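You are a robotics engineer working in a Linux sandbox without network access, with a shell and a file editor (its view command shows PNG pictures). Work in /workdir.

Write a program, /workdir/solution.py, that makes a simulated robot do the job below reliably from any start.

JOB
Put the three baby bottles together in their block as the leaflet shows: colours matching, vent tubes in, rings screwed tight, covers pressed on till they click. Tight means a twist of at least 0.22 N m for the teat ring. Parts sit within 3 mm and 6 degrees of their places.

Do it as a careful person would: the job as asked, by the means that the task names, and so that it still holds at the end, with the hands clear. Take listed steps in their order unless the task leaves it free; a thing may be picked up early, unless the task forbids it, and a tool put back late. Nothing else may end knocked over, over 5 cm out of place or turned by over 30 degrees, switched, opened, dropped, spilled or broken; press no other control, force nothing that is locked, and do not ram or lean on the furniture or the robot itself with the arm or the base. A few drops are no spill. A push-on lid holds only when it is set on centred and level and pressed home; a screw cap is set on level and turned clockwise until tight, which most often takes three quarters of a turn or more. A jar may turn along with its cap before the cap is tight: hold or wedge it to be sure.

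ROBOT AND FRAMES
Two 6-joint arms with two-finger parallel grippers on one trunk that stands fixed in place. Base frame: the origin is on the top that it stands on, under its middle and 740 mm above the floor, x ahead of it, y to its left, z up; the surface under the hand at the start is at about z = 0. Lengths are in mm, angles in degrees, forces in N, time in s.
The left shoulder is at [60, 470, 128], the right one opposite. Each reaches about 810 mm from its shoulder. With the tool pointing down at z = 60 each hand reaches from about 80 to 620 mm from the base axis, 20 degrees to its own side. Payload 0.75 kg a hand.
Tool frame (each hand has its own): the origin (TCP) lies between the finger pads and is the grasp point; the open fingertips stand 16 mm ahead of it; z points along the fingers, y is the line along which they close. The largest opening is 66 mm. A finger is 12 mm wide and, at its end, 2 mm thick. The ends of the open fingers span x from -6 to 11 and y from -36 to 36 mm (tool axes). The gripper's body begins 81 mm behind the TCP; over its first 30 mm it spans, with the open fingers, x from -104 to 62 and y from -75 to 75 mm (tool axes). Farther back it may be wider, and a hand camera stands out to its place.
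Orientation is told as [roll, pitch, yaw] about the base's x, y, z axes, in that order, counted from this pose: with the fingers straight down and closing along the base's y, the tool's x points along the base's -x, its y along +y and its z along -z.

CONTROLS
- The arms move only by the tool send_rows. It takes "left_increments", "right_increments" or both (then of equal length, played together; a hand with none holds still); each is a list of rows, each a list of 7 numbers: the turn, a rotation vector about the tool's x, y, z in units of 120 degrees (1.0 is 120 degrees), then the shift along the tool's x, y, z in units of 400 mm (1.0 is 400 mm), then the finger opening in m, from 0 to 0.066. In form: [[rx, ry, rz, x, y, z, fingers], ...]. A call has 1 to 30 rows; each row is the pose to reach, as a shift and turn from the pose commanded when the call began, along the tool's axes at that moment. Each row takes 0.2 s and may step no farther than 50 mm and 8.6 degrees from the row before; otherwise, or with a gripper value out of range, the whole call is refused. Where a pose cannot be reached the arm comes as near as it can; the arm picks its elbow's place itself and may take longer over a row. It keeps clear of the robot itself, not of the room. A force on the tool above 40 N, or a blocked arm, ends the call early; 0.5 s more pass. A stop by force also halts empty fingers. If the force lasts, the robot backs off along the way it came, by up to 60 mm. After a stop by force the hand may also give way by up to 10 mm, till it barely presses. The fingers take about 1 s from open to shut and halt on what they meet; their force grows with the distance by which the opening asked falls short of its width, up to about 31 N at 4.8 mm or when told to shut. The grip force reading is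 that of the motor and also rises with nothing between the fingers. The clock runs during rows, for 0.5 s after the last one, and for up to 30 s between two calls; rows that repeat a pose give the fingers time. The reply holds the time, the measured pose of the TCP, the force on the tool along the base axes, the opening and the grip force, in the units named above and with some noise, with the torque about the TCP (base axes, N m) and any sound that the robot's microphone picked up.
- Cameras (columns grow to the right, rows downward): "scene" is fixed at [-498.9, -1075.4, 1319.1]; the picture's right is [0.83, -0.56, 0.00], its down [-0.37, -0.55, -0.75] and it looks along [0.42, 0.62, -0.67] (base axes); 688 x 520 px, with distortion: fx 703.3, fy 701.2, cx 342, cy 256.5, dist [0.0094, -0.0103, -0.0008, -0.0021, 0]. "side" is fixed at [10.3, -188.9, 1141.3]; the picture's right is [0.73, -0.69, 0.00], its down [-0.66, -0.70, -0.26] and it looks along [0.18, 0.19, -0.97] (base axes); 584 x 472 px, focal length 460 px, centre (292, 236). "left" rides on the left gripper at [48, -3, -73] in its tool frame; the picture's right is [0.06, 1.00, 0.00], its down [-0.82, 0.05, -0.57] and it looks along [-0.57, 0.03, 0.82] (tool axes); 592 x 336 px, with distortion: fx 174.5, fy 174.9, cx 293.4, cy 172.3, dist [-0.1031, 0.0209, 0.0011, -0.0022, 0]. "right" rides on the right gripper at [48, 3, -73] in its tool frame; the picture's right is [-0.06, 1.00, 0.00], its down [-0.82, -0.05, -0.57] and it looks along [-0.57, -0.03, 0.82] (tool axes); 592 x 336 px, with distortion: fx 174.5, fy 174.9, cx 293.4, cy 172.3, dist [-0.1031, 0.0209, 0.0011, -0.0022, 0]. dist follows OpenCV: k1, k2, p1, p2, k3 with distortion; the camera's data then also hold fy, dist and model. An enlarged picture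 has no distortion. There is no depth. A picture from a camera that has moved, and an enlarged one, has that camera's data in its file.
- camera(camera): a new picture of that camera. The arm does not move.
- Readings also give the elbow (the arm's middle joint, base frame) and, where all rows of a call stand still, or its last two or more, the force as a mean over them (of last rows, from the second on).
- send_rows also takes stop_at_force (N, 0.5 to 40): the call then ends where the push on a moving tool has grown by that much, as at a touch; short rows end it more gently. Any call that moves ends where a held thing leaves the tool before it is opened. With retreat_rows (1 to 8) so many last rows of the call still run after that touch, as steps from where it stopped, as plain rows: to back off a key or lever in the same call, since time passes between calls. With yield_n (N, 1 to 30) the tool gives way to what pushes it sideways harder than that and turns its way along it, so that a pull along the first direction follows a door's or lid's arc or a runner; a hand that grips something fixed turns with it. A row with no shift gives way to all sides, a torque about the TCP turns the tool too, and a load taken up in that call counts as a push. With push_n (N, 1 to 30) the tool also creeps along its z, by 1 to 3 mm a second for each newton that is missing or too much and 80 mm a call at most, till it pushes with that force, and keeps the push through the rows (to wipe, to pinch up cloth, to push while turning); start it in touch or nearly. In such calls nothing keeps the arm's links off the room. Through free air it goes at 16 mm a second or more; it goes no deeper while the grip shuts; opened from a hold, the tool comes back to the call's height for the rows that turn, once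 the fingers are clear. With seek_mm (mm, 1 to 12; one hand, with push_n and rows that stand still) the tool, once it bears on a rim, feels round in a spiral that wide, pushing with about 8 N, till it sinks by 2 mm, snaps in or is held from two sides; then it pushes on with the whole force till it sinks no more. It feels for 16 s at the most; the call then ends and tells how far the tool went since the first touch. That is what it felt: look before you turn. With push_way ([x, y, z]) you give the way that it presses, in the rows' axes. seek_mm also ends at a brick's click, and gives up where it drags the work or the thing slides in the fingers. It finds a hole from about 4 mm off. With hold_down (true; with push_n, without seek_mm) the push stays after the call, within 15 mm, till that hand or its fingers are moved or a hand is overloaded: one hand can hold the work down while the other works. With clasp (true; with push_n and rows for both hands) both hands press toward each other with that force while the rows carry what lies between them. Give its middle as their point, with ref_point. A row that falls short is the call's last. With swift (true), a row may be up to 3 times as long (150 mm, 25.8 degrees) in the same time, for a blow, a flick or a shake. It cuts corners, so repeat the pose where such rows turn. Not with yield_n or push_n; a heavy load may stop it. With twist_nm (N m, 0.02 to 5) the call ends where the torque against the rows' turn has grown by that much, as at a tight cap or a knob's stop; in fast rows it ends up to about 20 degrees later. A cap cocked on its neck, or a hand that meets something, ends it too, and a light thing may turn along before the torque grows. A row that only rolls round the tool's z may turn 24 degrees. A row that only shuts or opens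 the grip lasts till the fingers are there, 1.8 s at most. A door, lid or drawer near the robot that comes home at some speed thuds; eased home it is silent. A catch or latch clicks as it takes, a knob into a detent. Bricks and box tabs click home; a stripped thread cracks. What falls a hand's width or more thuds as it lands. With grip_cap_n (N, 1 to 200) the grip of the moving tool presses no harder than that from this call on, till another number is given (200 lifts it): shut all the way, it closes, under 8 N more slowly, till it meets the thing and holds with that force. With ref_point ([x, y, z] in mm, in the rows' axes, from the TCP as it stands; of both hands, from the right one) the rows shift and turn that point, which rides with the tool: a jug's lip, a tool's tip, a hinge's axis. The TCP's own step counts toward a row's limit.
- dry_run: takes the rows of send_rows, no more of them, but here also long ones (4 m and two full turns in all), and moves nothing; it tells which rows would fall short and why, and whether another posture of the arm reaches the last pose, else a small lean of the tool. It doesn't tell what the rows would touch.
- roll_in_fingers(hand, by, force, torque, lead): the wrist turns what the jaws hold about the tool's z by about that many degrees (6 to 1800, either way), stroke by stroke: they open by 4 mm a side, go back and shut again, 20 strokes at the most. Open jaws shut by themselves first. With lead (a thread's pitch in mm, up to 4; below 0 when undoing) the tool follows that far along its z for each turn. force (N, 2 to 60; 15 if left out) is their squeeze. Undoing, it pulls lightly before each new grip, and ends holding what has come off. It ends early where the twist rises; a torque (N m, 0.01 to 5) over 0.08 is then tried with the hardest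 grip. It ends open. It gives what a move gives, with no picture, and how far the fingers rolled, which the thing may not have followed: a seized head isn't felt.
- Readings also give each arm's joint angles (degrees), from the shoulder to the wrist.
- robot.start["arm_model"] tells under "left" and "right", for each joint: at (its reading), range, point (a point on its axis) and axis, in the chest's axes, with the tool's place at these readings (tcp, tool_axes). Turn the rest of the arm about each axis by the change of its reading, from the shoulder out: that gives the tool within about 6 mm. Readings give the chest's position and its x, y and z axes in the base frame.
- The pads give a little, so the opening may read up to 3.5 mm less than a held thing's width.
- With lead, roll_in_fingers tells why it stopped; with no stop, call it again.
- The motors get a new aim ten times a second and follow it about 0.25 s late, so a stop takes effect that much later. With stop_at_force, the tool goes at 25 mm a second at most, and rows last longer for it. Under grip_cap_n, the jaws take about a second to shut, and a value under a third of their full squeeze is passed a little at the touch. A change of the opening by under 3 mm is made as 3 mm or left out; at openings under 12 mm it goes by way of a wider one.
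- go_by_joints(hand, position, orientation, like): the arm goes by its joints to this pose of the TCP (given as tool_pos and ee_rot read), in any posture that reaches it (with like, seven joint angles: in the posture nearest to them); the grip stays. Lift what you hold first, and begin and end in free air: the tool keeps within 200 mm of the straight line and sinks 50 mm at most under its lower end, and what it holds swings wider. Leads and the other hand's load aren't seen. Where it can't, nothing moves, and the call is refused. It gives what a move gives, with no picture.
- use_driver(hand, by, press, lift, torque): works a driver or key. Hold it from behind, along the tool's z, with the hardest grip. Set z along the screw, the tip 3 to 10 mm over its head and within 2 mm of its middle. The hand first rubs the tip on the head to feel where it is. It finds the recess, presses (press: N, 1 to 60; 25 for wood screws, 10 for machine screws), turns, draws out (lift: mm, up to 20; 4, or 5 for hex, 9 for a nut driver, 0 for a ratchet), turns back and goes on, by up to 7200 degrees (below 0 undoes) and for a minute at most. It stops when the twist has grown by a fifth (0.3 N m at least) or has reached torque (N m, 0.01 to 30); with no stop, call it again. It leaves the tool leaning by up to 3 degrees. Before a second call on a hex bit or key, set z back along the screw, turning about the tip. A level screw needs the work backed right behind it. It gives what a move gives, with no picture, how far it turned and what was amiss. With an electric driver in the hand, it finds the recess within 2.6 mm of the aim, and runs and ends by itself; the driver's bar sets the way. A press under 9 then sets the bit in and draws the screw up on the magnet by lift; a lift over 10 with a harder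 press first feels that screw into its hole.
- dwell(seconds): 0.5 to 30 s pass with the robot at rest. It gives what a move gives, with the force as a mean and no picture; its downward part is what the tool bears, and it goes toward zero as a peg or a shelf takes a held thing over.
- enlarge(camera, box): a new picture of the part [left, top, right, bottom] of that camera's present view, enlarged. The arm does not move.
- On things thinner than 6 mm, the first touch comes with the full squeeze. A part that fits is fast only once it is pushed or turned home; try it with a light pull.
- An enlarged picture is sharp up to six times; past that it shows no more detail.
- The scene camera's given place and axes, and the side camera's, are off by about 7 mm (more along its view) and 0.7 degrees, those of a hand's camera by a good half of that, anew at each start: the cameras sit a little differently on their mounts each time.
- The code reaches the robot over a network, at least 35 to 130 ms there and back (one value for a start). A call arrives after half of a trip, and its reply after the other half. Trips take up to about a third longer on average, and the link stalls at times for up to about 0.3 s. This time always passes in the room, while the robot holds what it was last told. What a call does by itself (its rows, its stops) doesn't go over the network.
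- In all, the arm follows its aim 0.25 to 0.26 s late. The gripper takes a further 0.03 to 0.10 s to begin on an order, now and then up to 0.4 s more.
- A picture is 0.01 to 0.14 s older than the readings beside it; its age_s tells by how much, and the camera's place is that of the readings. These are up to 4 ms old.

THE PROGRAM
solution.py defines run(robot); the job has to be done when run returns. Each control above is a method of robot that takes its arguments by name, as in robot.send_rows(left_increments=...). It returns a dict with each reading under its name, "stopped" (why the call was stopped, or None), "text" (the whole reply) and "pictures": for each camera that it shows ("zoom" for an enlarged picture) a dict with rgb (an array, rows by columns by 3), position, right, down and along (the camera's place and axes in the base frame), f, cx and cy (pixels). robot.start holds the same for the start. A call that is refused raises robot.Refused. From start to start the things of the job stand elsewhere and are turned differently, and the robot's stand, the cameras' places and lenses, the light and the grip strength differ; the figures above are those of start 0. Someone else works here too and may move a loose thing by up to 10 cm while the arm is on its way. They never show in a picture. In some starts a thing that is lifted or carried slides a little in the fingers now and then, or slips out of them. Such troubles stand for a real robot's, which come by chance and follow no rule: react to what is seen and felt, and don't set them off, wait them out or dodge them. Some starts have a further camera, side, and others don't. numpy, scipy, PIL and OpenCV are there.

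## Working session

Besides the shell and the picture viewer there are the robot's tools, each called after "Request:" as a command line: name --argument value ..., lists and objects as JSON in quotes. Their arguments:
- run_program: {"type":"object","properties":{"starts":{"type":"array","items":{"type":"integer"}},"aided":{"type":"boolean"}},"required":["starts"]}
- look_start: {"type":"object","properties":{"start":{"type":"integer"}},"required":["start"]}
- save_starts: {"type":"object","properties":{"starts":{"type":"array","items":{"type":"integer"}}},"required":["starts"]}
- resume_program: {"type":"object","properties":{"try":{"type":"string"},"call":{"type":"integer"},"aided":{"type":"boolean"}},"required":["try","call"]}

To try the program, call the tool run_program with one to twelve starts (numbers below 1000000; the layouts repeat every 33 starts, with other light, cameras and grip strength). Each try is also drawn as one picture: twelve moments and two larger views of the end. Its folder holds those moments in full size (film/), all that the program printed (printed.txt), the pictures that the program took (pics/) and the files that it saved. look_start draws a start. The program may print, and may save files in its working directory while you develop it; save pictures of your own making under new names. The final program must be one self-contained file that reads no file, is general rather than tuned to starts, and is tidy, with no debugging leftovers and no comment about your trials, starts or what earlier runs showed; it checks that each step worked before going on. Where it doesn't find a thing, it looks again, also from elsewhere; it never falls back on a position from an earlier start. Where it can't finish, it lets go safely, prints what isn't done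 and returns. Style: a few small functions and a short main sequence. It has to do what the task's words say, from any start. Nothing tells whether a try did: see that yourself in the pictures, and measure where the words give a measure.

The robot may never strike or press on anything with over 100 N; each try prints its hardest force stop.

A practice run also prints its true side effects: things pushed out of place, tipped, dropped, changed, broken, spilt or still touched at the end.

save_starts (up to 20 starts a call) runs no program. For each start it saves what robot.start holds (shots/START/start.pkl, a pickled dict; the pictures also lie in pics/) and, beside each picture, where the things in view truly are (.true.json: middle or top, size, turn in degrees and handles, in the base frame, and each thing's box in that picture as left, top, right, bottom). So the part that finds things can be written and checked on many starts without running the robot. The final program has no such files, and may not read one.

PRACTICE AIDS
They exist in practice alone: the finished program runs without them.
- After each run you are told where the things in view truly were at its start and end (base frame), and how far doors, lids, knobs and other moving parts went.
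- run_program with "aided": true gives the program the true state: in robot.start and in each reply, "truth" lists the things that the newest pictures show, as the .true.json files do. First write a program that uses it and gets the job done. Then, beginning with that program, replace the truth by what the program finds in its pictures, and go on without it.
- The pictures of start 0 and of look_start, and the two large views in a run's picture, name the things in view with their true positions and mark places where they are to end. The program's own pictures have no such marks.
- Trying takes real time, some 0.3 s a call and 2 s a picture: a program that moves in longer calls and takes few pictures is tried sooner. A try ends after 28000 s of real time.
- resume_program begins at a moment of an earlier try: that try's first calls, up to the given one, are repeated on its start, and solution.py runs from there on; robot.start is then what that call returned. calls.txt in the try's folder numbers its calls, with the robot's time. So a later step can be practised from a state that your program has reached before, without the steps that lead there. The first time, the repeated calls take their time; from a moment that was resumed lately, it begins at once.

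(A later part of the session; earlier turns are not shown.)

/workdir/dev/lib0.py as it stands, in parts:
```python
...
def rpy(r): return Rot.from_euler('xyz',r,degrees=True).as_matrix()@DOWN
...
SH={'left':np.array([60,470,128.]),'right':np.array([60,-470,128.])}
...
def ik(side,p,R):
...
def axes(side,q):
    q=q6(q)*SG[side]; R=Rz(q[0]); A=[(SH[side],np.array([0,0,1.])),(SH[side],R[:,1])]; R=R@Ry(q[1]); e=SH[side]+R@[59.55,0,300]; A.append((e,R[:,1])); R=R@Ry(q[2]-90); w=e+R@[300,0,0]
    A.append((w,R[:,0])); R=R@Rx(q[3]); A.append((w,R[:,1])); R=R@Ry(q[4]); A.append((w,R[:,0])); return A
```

```bash
cd /workdir; cat > dev/fric2.py <<'E'
from geo import *
np.set_printoptions(precision=2,formatter={'float':lambda x:'%5.2f'%x})
log=pickle.load(open('runs/008_start26/data.pkl','rb')); s='right'; q0=0
for tag,Qc,r in log[11:45]:
    p=np.array(r[s+'_tool_pos']); F=np.array(r[s+'_wrist_force']); T=np.array(r[s+'_torque']); A=axes(s,r[s+'_joint angles']); q=ik(s,p,rpy(r[s+'_ee_rot']))
    tau=np.array([w@(np.cross(p-a,F)/1000+T) for a,w in A])
    print(tag[:3],'dq',np.clip(q-q0,-9,9),'E',Qc[s]-q,'tau',tau,'r%d'%np.hypot(*(p-SH[s])[:2])); q0=q
E
python3 dev/fric2.py 2>/dev/null
```

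```text
big dq [ 3.04  9.00  9.00  0.23  9.00 -9.00] E [-0.14 -0.54 -0.91 -0.23 -0.10 -0.39] tau [ 0.48  1.08  3.09  0.32  2.16  0.16] r550
wai dq [-0.03  0.03 -0.08  0.06  0.05 -0.14] E [-0.11 -0.57 -0.82 -0.29 -0.16 -0.25] tau [-0.16  1.24  3.09  0.02  2.09  0.09] r550
mid dq [-2.70 -0.42 -2.62 -2.94 -1.79 -2.59] E [-0.14 -1.82 -1.16 -0.27 -0.24 -0.12] tau [ 0.13  2.19  1.15  0.21  0.11  0.16] r560
mid dq [ 2.51 -2.42  1.32 -2.61 -1.68  1.21] E [ 0.29 -1.97  0.13 -0.62 -0.46  0.55] tau [ 0.13 -0.83 -3.19 -0.07 -2.38 -0.07] r556
mid dq [-1.37  0.03 -1.72  2.10  1.13 -1.55] E [-0.14 -0.41 -0.90  0.23 -0.07 -0.58] tau [ 0.14  1.52  3.29  0.17  2.20  0.13] r556
wai dq [ 0.01  0.03 -0.07 -0.01  0.04  0.01] E [-0.15 -0.44 -0.83  0.23 -0.10 -0.59] tau [-0.38  1.10  3.33 -0.06  2.41  0.07] r556
sma dq [-0.00  0.06 -0.20  0.41  0.74 -0.30] E [ 0.20 -0.57 -0.91  0.05 -0.06 -0.20] tau [ 0.06  1.28  2.84  0.11  1.92  0.10] r555
sma dq [-0.01  0.12  0.00 -0.38 -0.89 -0.13] E [-0.13 -0.16 -0.80 -0.26  0.04 -0.20] tau [ 0.05 -1.23 -0.41  0.10  0.27  0.06] r558
sma dq [ 0.01  0.11  0.27 -0.00 -0.51  0.54] E [-0.03 -0.66 -0.59  0.29  0.02  0.18] tau [-0.13 -1.48 -2.21 -0.21 -1.25 -0.12] r559
sma dq [-0.62  0.16  0.02  0.21  1.20  0.51] E [-0.13 -0.37 -0.84 -0.11 -0.04  0.52] tau [-0.22  0.47  2.17 -0.12  1.68 -0.09] r556
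sma dq [-0.36  0.04 -0.18 -0.06  0.73  0.41] E [-0.28 -1.04 -0.46 -0.01 -0.70  0.44] tau [ 0.19  1.29  2.64  0.04  1.71 -0.13] r554
big dq [ 6.08 -9.00  9.00  3.02 -9.00  9.00] E [ 0.42 -0.94 -0.38 -0.03  0.11  0.78] tau [-0.18 -0.22 -2.05 -0.25 -1.10 -0.11] r317
wai dq [ 0.04 -0.11  0.08 -0.02  0.01  0.33] E [ 0.38 -0.83 -0.46 -0.00  0.10  0.45] tau [-0.12  0.10 -1.77 -0.20 -1.18 -0.10] r317
mid dq [-2.23 -2.25 -1.88 -1.33 -2.07  1.94] E [-0.14 -0.61 -1.34 -0.25 -0.12  0.40] tau [ 0.11  1.46  1.51  0.04  0.36 -0.05] r328
mid dq [-1.84 -2.38 -1.95 -2.19 -1.49 -0.92] E [-0.27 -0.82 -1.05 -0.25 -0.48 -0.43] tau [ 0.36  1.12  1.25  0.34  0.37  0.11] r336
mid dq [ 1.67 -2.44 -2.29  1.99  2.10  1.53] E [ 0.03 -0.56 -1.35  0.09 -0.13  0.28] tau [-0.26  1.26  1.29 -0.21  0.15 -0.06] r331
wai dq [ 0.08 -0.05 -0.15  0.16  0.14  0.13] E [-0.05 -0.51 -1.19 -0.08 -0.28  0.14] tau [ 0.01  1.06  1.52 -0.06  0.39 -0.06] r331
sma dq [-0.12 -0.37 -0.68 -0.10  0.78 -0.10] E [-0.43 -0.65 -1.21  0.20 -0.17 -0.43] tau [ 0.63  1.06  1.18  0.48  0.18  0.13] r329
sma dq [-0.37 -0.02 -0.06  0.06 -0.28 -0.55] E [-0.29 -0.59 -0.87 -0.03 -0.60 -0.09] tau [ 0.63  0.74  0.83  0.39  0.26  0.08] r330
sma dq [-0.04  0.21  0.06 -0.41 -0.72  0.22] E [-0.24 -0.04 -1.02 -0.04 -0.53  0.15] tau [-0.41  0.68  1.85 -0.20  0.98 -0.05] r333
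sma dq [-0.05  0.27 -0.15  0.34 -0.06  0.46] E [-0.08  0.12 -1.37  0.20  0.01  0.09] tau [-0.08  0.53  1.93 -0.14  1.12 -0.10] r334
sma dq [-0.08  0.31 -0.02 -0.22  0.67 -0.66] E [-0.20 -0.08 -0.87 -0.10 -0.29 -0.05] tau [-0.12  0.59  1.50  0.00  0.70  0.02] r333
big dq [ 9.00  9.00 -9.00  1.37 -7.82 -9.00] E [ 0.10 -0.21 -1.14  0.32 -0.16 -0.74] tau [-0.09  0.46  2.54  0.09  1.56  0.11] r432
wai dq [ 0.01  0.16 -0.10  0.06 -0.05 -0.12] E [ 0.10 -0.37 -1.04  0.26 -0.10 -0.63] tau [-0.41  0.65  2.51  0.02  1.46  0.14] r433
mid dq [ 2.90 -0.96  1.96  2.65 -2.64 -2.10] E [ 0.20 -1.37 -0.39  0.04  0.01 -0.18] tau [-0.02  0.29 -2.09  0.05 -1.35  0.05] r432
mid dq [ 2.29  0.74 -0.83  2.49  1.57 -2.40] E [ 0.35 -0.23 -1.47 -0.25  0.27  0.04] tau [-0.07  0.12  2.36 -0.00  1.43  0.09] r432
mid dq [ 1.84  2.76 -2.95  2.39  2.74  1.49] E [ 0.27 -0.37 -1.26  0.10  0.15  0.71] tau [-0.38  0.27  2.30 -0.38  1.33 -0.11] r439
wai dq [ 0.00  0.06 -0.12  0.11  0.10 -0.06] E [ 0.27 -0.42 -1.14 -0.01  0.05  0.77] tau [ 0.30  0.58  2.48 -0.21  1.32 -0.16] r439
sma dq [ 0.24  0.00  0.04  0.04  0.78  0.12] E [ 0.49 -0.84 -0.77 -0.31  0.37  0.50] tau [-0.27 -0.11 -1.01 -0.09 -0.71 -0.00] r437
sma dq [ 0.06  0.03 -0.05 -0.68  0.26 -0.12] E [ 0.15 -0.96 -0.14 -0.32 -0.11  0.23] tau [-0.22 -0.31 -1.77 -0.06 -1.12 -0.08] r436
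sma dq [ 0.16 -0.02  0.15 -0.11 -0.14  0.47] E [ 0.23 -0.83 -0.38 -0.05 -0.30  0.01] tau [-0.41 -0.05 -0.39 -0.18 -0.17 -0.03] r436
sma dq [-0.07 -0.01  0.04  0.37 -0.14 -0.46] E [ 0.05 -0.47 -0.60 -0.32  0.17  0.15] tau [ 0.02 -0.49 -0.16  0.06  0.04  0.05] r436
sma dq [ 0.07  0.02 -0.03 -0.55  0.11  0.19] E [ 0.08 -0.63 -1.03 -0.06 -0.15  0.23] tau [-0.48  0.53  1.77 -0.25  1.02 -0.00] r436
big dq [-9.00 -9.00  9.00 -6.33  5.94  9.00] E [-0.33 -0.86 -0.31 -0.13  0.28  0.40] tau [ 0.07 -0.32 -2.21 -0.05 -1.35 -0.12] r322
```

```bash
cd /workdir; ls; ls dev runs; wc -l dev/*.py; cat dev/lib0.py
```

```text
dev
pics
runs
shots
solution.py
start0
v
dev:
__pycache__
ba.py
cal1.py
cal2.py
fing.py
fit0.py
fitdim.py
fric.py
fric2.py
geo.py
lib0.py
summ.py

runs:
003_start4
004_start4
005_start23
005_start4
005_start5
006_start4
007_start23
008_start23
008_start26
   61 dev/ba.py
   16 dev/cal1.py
   30 dev/cal2.py
   45 dev/fing.py
  143 dev/fit0.py
   24 dev/fitdim.py
   19 dev/fric.py
    7 dev/fric2.py
   28 dev/geo.py
   65 dev/lib0.py
   12 dev/summ.py
  450 total
import numpy as np, cv2, pickle, time
from scipy.spatial.transform import Rotation as Rot
DOWN=np.diag([-1.,1,-1])
def rv(v): return Rot.from_rotvec(np.asarray(v,float),degrees=True).as_matrix()
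def vr(R): return Rot.from_matrix(R).as_rotvec(degrees=True)
def rpy(r): return Rot.from_euler('xyz',r,degrees=True).as_matrix()@DOWN
def ori(yaw=0,pitch=0,roll=0): return rpy([roll,pitch,yaw])
LOG=[]
class Arm:
    def __init__(s,robot,side):
        s.robot=robot; s.side=side; s.gap=.066; s.take(robot.start); s.cp=s.p.copy(); s.cR=s.R.copy()
    def take(s,r):
        s.r=r
        s.p=np.array(r[s.side+'_tool_pos']); s.R=rpy(r[s.side+'_ee_rot']); s.q=np.array(r[s.side+'_joint angles']); s.F=np.array(r[s.side+'_wrist_force']); s.T=np.array(r[s.side+'_torque'])
        s.g=r[s.side+'_finger_gap']; s.gf=r[s.side+'_grasp_force']
    def send(s,rows,**k):
        t=time.time()
        r=s.robot.send_rows(**{s.side+'_increments':[[float(x) for x in w] for w in rows]},**k)
        s.take(r); s.dt=time.time()-t; LOG.append(r)
        return r
    def rel(s,d=(0,0,0),w=(0,0,0),step=30,astep=7,hold=0,**k):
        d=s.R.T@np.array(d,float); w=s.R.T@np.array(w,float)
        n=max(1,int(np.ceil(max(np.linalg.norm(d)/step,np.linalg.norm(w)/astep))))
        m=int(np.ceil(n/(30-hold)))
        if m>1:
            D=s.R@d;W=s.R@w
            for i in range(m): r=s.rel(D/m*.9999,W/m*.9999,step,astep,hold,**k)
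            return r
        rows=[[*(w*i/n/120),*(d*i/n/400),s.gap] for i in range(1,n+1)]
        return s.send(rows+rows[-1:]*hold,**k)
    def go(s,p,R=None,it=1,**k):
        for i in range(it):
            r=s.rel(np.array(p)-s.p,vr(R@s.R.T) if R is not None else (0,0,0),**k)
        return r
    def grip(s,g,n=1,**k):
        s.gap=g/1000; return s.send([[0]*6+[s.gap]]*n,**k)
    def show(s,tag=''):
        r=s.r
        print(tag,'t',r['clock'],s.side[0],s.p,r[s.side+'_ee_rot'],'F',s.F,'T',s.T,'g',s.g,s.gf,'q',s.q,r['stopped'],'%.1fs'%getattr(s,'dt',0),list(r.get('pictures',{})))
np.set_printoptions(precision=1,suppress=True,linewidth=200)
def Rx(a): return rv([a,0,0])
def Ry(a): return rv([0,a,0])
def Rz(a): return rv([0,0,a])
SG={'left':np.array([-1,1,1,-1,1,-1.]),'right':np.ones(6)}
SH={'left':np.array([60,470,128.]),'right':np.array([60,-470,128.])}
def q6(q): return np.delete(np.array(q,float),2) if len(q)==7 else np.array(q,float)
def fk(side,q):
    q=q6(q)*SG[side]
    R=Rz(q[0])@Ry(q[1]); e=SH[side]+R@[59.55,0,300]; R=R@Ry(q[2]-90); w=e+R@[300,0,0]
    R=R@Rx(q[3])@Ry(q[4])@Rx(q[5])@Ry(-90)@DOWN
    return w+199.7*R[:,2],R
def ik(side,p,R):
    w=np.array(p)-199.7*R[:,2]-SH[side]
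    a=np.degrees(np.arctan2(w[1],w[0])); r=np.hypot(w[0],w[1]); d=np.linalg.norm(w); L=np.hypot(59.55,300); off=np.degrees(np.arctan2(59.55,300))
    c=(d*d-L*L-9e4)/(600*L)
    if abs(c)>1: return None
    b=np.arccos(c); up=np.degrees(np.arctan2(r,w[2])-np.arctan2(300*np.sin(b),L+300*np.cos(b)))
    q2=up-off; q4=np.degrees(b)+off
    M=(Rz(a)@Ry(q2+q4-90)).T@R@DOWN@Ry(90)
    e=Rot.from_matrix(M).as_euler('XYX',degrees=True)
    if abs(e[0])>90: e=np.array([e[0]-180*np.sign(e[0]),-e[1],e[2]-180*np.sign(e[2])])
    return np.array([a,q2,q4,*e])*SG[side]
def axes(side,q):
    q=q6(q)*SG[side]; R=Rz(q[0]); A=[(SH[side],np.array([0,0,1.])),(SH[side],R[:,1])]; R=R@Ry(q[1]); e=SH[side]+R@[59.55,0,300]; A.append((e,R[:,1])); R=R@Ry(q[2]-90); w=e+R@[300,0,0]
    A.append((w,R[:,0])); R=R@Rx(q[3]); A.append((w,R[:,1])); R=R@Ry(q[4]); A.append((w,R[:,0])); return A
```

```bash
cd /workdir; cat dev/geo.py; cat dev/fit0.py
```

```text
import sys; sys.path.insert(0,'/workdir/dev')
from lib0 import *
import json
from scipy.optimize import least_squares
class View:
    def __init__(s,p):
        s.rgb=p['rgb']; s.p=np.array(p['position'],float); R=np.array([p['right'],p['down'],p['along']],float).T
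        u,_,v=np.linalg.svd(R); s.R=u@v
        s.f=np.array([p['f'],p.get('fy',p['f'])]); s.c=np.array([p['cx'],p['cy']]); s.d=np.array(p.get('dist',[0]*5),float)
    def pix(s,n):
        x,y=n[...,0],n[...,1]; r=x*x+y*y; k1,k2,p1,p2,k3=s.d; g=1+r*(k1+r*(k2+r*k3))
        return np.stack([x*g+2*p1*x*y+p2*(r+2*x*x),y*g+p1*(r+2*y*y)+2*p2*x*y],-1)*s.f+s.c
    def proj(s,P):
        c=(np.asarray(P,float)-s.p)@s.R
        return s.pix(c[...,:2]/c[...,2:])
    def ray(s,uv):
        uv=np.array(uv,float); n=(uv-s.c)/s.f
        for i in range(20): n=n+(uv-s.pix(n))/s.f
        return np.concatenate([n,np.ones_like(n[...,:1])],-1)@s.R.T
    def plane(s,uv,z):
        d=s.ray(uv); return s.p+d*((z-s.p[2])/d[...,2:])
def loadpic(path):
    p=json.load(open(path+'.json')); p['rgb']=cv2.imread(path+'.png')[:,:,::-1].copy(); return p
def circ(r,z,n=72,x=0):
    a=np.linspace(0,2*np.pi,n,endpoint=False); return np.c_[x+r*np.cos(a),r*np.sin(a),np.full(n,z)]
def draw(im,uv,col,k=1):
    for u in uv:
        if np.all(np.abs(u)<5000): cv2.circle(im,(int(round(((u[0]+.5)*k-.5)*16)),int(round(((u[1]+.5)*k-.5)*16))),12,col,-1,cv2.LINE_AA,4)
from geo import *
DIM=dict(lab0=30,lab1=72,labr=27.2,neck=18.3,bore=15.3,bh=112,fl0=70.5,fl1=73.3,flr=18,kr=7,sr=3.8,rr=24.7,rh=12,r2=21.3,rh2=18,tr=17,cr=24.6,cr2=24.2,ch2=30,cr3=20,ch3=42,cr4=10,ch4=47.7,pitch=95,pr=28,pz=8,bx=145,by=45,bz=30,nr=6.2,nz=49.5)
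def shapes(D):
    D=type('D',(),D)
    return dict(
     bottle=dict(hulls=[('own',[(D.labr,D.lab0),(D.labr,D.lab1)])],rims=[('-own',D.labr,D.lab1),('any',D.neck,D.bh),('any',D.bore,D.bh)],cyl=[(27,D.lab0,D.lab1)]),
     tube=dict(hulls=[('blue',[(D.sr,1),(D.sr,70)]),('blue',[(D.flr,D.fl0),(D.flr,D.fl1)]),('blue',[(D.kr,73),(D.kr,84),(6,85)])],rims=[],cyl=[(4,0,70),(18,70.5,73),(7,73,85)]),
     ring=dict(hulls=[('own',[(D.rr,0),(D.rr,D.rh)]),('own',[(D.r2,12),(D.r2,D.rh2)]),('cream',[(5,47),(D.nr,D.nz),(3,53)])],rims=[('-own',D.tr,D.rh2)],cyl=[(24.5,0,12),(21,12,18),(16.5,18,26),(13,26,33),(8,33,39),(5,39,52)]),
     cover=dict(hulls=[('white',[(D.cr,0),(D.cr2,D.ch2),(D.cr3,D.ch3),(D.cr4,D.ch4),(2,49)])],rims=[],cyl=[(24.5,0,33),(20,33,43),(10,43,48)]))
SHAPES=shapes(DIM)
HUE=dict(green=(112,35,.25),purple=(275,35,.22),orange=(22,16,.45),wood=(27,16,.42),blue=(205,25,.18),cream=(40,22,.12))
def balance(rgb):
    a=rgb[::4,::4].reshape(-1,3).astype(float)+1; m=a.mean(1); a=a[(m>60)&(a.max(1)<245)]
    c=np.log(a[:,[0,2]]/a[:,[1]]); o=np.zeros(2)
    for w in(.25,.15,.1,.06,.06): 
        k=np.exp(-((c-o)**2).sum(1)/2/w/w); o=k@c/k.sum()
    return np.exp([-o[0],0,-o[1]]).astype(np.float32)
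def member(c,cls):
    hsv=cv2.cvtColor(np.ascontiguousarray(c,np.float32),cv2.COLOR_RGB2HSV); h,s,v=hsv[...,0],hsv[...,1],hsv[...,2]
    if cls=='white': return np.clip((.25-s)/.08,0,1)*np.clip((v-50)/20,0,1)
    h0,w,s0=HUE[cls]
    return np.clip(2-2*np.abs(h-h0)/w+.5,0,1)*np.clip((s-s0)/.12+.5,0,1)*np.clip((s*v-8)/8,0,1)
class Thing:
    def __init__(s,kind,p,R=np.eye(3),col=None): s.kind,s.p,s.R,s.col=kind,np.array(p,float),R.copy(),col
def resample(P,n):
    P=np.vstack([P,P[:1]]); d=np.r_[0,np.cumsum(np.linalg.norm(np.diff(P,axis=0),axis=1))]; t=(np.arange(n)+.5)/n*d[-1]
    f=lambda t: np.stack([np.interp(t,d,P[:,i],period=d[-1]) for i in range(3)],1)
    return f(t),f(t+.3)-f(t-.3)
def hull(P,eye):
    d=P-eye; z=d.mean(0); z/=np.linalg.norm(z); x=np.cross(z,[.1,.9,.3]); x/=np.linalg.norm(x); y=np.cross(z,x)
    uv=np.c_[d@x,d@y]/(d@z)[:,None]
    return P[cv2.convexHull((uv*1000).astype(np.float32),returnPoints=False)[:,0]]
def outline(t,eye,S=None,D=None):
    S=S or SHAPES; D=D or DIM
    e=(eye-t.p)@t.R; out=[]
    if t.kind=='block':
        box=np.array([[x,y,z] for x in(-D['bx'],D['bx']) for y in(-D['by'],D['by']) for z in(0,D['bz'])],float)
        out.append(('wood',hull(box,e),90))
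        for k in(-1,0,1):
            out.append(('dark',circ(D['pr'],D['bz'],48,k*D['pitch']),30))
    else:
        for cls,prof in S[t.kind]['hulls']: out.append((cls,hull(np.vstack([circ(r,z,48) for r,z in prof]),e),40 if prof[0][0]>10 or prof[1][1]-prof[0][1]>50 else 14))
        for cls,r,z in S[t.kind]['rims']: out.append((cls,circ(r,z,48),30))
    res=[]
    for i,(cls,P,n) in enumerate(out):
        X,T=resample(P,n); N=np.cross(T,X-e); N/=np.linalg.norm(N,axis=1)[:,None]; N*=np.sign(((X-P.mean(0))*N).sum(1))[:,None]
        if t.kind=='bottle' and i<2:
            k=(X[:,:2]@e[:2]>27*27-60)|((X[:,2]<D['lab1']-1)&(X[:,2]>D['lab0']+1)) 
        else: k=np.ones(n,bool)
        if cls[0]=='-': N=-N; cls=cls[1:]
        res.append((t.col if cls=='own' else cls,X[k]@t.R.T+t.p,N[k]@t.R.T,i,k))
    return res
def hidden(X,eye,things):
    h=np.zeros(len(X),bool)
    for t in things:
        a=(X-t.p)@t.R; d=(eye-X)@t.R
        if t.kind=='block':
            lo,hi=(np.array([-144,-44,0])-a)/d,(np.array([144,44,29])-a)/d
            h|=np.maximum(np.minimum(lo,hi).max(1),0)<np.maximum(lo,hi).min(1); continue
        tc=-(a[:,:2]*d[:,:2]).sum(1)/(d[:,:2]**2).sum(1)
        for r,z0,z1 in SHAPES[t.kind]['cyl']:
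            u,w=(z0+.5-a[:,2])/d[:,2],(z1-.5-a[:,2])/d[:,2]; lo,hi=np.maximum(np.minimum(u,w),0),np.minimum(np.maximum(u,w),1)
            h|=(lo<hi)&(np.linalg.norm(a[:,:2]+np.clip(tc,lo,hi)[:,None]*d[:,:2],axis=1)<r-1)
    return h
def edges(v,cls,X,N,reach):
    if not hasattr(v,'img'): v.img=cv2.GaussianBlur(v.rgb.astype(np.float32)*v.wb,(0,0),.7)
    c=(X-v.p)@v.R; front=(c[:,2]>10)&(np.hypot(c[:,0],c[:,1])<2.3*c[:,2])
    u=v.proj(X); J=np.stack([v.proj(X+.1*e)-u for e in np.eye(3)],2)/.1
    T=np.cross(N,X-v.p); t=np.einsum('nij,nj->ni',J,T); n=np.c_[t[:,1],-t[:,0]]; n/=np.linalg.norm(n,axis=1)[:,None]
    g=np.einsum('ni,nij->nj',n,J); sg=np.sign((g*N).sum(1))[:,None]; n*=sg; g*=sg
    L=int(reach)+4; s=np.arange(-L,L+1); m=(u[:,None]+s[None,:,None]*n[:,None]).astype(np.float32); m=np.nan_to_num(m).clip(-9999,9999)
    tt=np.c_[n[:,1],-n[:,0]].astype(np.float32)[:,None]
    P=sum(cv2.remap(v.img,m+k*tt,None,cv2.INTER_LINEAR,borderMode=cv2.BORDER_REPLICATE) for k in(-1,0,1))/3
    G=(P[:,2:]-P[:,:-2])/2; mag=np.sqrt((G**2).mean(2))[:,2:-2]; ins,out=P[:,:-6],P[:,6:]; ins=(ins+P[:,1:-5])/2; out=(out+P[:,5:-1])/2; lum=G.mean(2)[:,2:-2]
    if cls=='any': w=1
    elif cls=='finger': w=(lum>0)*np.clip((100-ins.max(2))/20,0,1)*np.clip((out.mean(2)+5)/(ins.mean(2)+5)-1.3,0,1)
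    elif cls=='dark': w=(lum>0)*member(ins,'wood')*member(out,'wood')
    elif cls=='white': w=member(ins,cls)*np.maximum(lum<0,1-member(out,cls))
    else: w=member(ins,cls)*(1-member(out,cls))
    w=w*(out.max(2)>v.dark)
    peak=(mag[:,1:-1]>=mag[:,2:])&(mag[:,1:-1]>mag[:,:-2]); s=s[4:-4]
    sc=(np.sqrt(mag)*w*(mag>1.5))[:,1:-1]*peak*np.exp(-.7*(s/reach)**2)
    i=sc.argmax(1); k=np.arange(len(X)); a,b,c=mag[k,i],mag[k,i+1],mag[k,i+2]
    off=s[i]+.5*(a-c)/np.minimum(a-2*b+c,-1e-6); H,W=v.rgb.shape[:2]
    seen=front&(u[:,0]>3)&(u[:,0]<W-4)&(u[:,1]>3)&(u[:,1]<H-4)
    return seen&(sc[k,i]>.6),off,g,u,n,seen
def measure(v,things,reach):
    M=[]
    for j,t in enumerate(things):
        if (t.p-v.p)@v.R[:,2]<-50: continue
        for cls,X,N,i,k in outline(t,v.p):
            vis=~hidden(X,v.p,things)
            if not vis.any(): continue
            ok,off,g,u,n,seen=edges(v,cls,X,N,reach); ok&=vis
            if ok.any(): M.append(dict(j=j,i=i,cls=cls,X=X[ok],off=off[ok],g=g[ok],u=u[ok],n=n[ok],ok=ok))
    return M
def overlay(v,things,M,k=2):
    im=cv2.resize(v.rgb[:,:,::-1],None,fx=k,fy=k,interpolation=cv2.INTER_CUBIC)
    for t in things:
        for cls,X,N,i,_ in outline(t,v.p):
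            X=X[~hidden(X,v.p,things)&((X-v.p)@v.R[:,2]>.4*np.linalg.norm(X-v.p,axis=1))]
            if len(X): draw(im,v.proj(X),(0,0,255),k)
    for m in M: draw(im,m['u']+m['n']*m['off'][:,None],(0,255,255),k)
    return im
def truth_things(tr):
    T=[]; nb=nr=0; cols=['purple','orange','green']
    for t in tr:
        c=np.array(t['centre'],float); n=t['name']
        if n=='bottle block': T.append(Thing('block',c*[1,1,0],Rz(t['yaw'])))
        elif n=='vented bottle': T.append(Thing('bottle',c*[1,1,0],col=cols[nb])); nb+=1
        elif n=='teat ring': T.append(Thing('ring',c*[1,1,0],col=cols[nr])); nr+=1
        elif n=='teat cover': T.append(Thing('cover',c*[1,1,0]))
        elif n=='vent tube' and t['tilt']==0: T.append(Thing('tube',c*[1,1,0]))
    return T
def mkview(p,wb=None):
    v=View(p); v.wb=balance(p['rgb']) if wb is None else wb; v.dark=38; return v
def coarse(v,things):
    img=v.rgb.astype(np.float32)*v.wb; best=0
    maps={c:cv2.GaussianBlur(member(img,c),(0,0),2) for c in HUE}
    g=img.mean(2); maps['white']=cv2.GaussianBlur(np.clip((g-cv2.medianBlur(g.astype(np.uint8),61))/60,0,1)*member(img,'white'),(0,0),2)
    a=np.arange(-7,7.1,1); W=np.array(np.meshgrid(a,a,a)).reshape(3,-1).T; Rs=rv(W); sc=-1e-3*(W**2).sum(1)
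    for t in things:
        if t.kind=='block': P=np.array([[x,y,30] for x in(-130,-48,48,130) for y in(-25,0,35)]); c='wood'; w=.5
        else:
            z={'bottle':50,'tube':74,'ring':10,'cover':25}[t.kind]; P=circ({'bottle':15,'tube':8,'ring':20,'cover':12}[t.kind],z,6); c=t.col or {'tube':'blue','cover':'white'}[t.kind]; w=1
        for p in P@t.R.T+t.p:
            cc=np.einsum('j,njk->nk',p-v.p,Rs@v.R); ok=cc[:,2]>.45*np.linalg.norm(cc,axis=1); u=v.pix(cc[:,:2]/cc[:,2:]).astype(np.float32).clip(-999,9999)
            sc+=w*ok*cv2.remap(maps[c],u[None],None,cv2.INTER_LINEAR)[0]
    return W[sc.argmax()]
def localize(vs,things,sched=(10,8,6,4,3,2.5,2.5)):
    p0,R0=vs[0].p.copy(),vs[0].R.copy(); x=np.r_[0,0,0,coarse(vs[0],things)]
    for it,reach in enumerate(sched):
        for v in vs: v.p=p0+x[:3]; v.R=rv(x[3:])@R0
        Ms=[measure(v,things,reach*(1 if v is vs[0] else 1.4)) for v in vs]; M=sum(Ms,[])
        if not M: return None
        X,g,r=[np.concatenate([m[k] for m in M]) for k in('X','g','off')]
        J=-np.c_[g,np.cross(X-vs[0].p,g)*np.pi/180]; P=np.diag(1/np.array([15,15,15,4,4,4.])**2); d=np.zeros(6)
        for k in range(6):
            e=r-J@d; w=1/(1+(e/max(reach/5,.5))**2)**2*.3
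            H=J.T@(J*w[:,None])+P; d=np.linalg.solve(H,J.T@(w*r)-P@x)
        x[:3]+=d[:3]; x[3:]=vr(rv(d[3:])@rv(x[3:]))
    for v in vs: v.p=p0+x[:3]; v.R=rv(x[3:])@R0
    return x,H,Ms,np.median(np.abs(e)),(np.abs(e)<1).sum()
```

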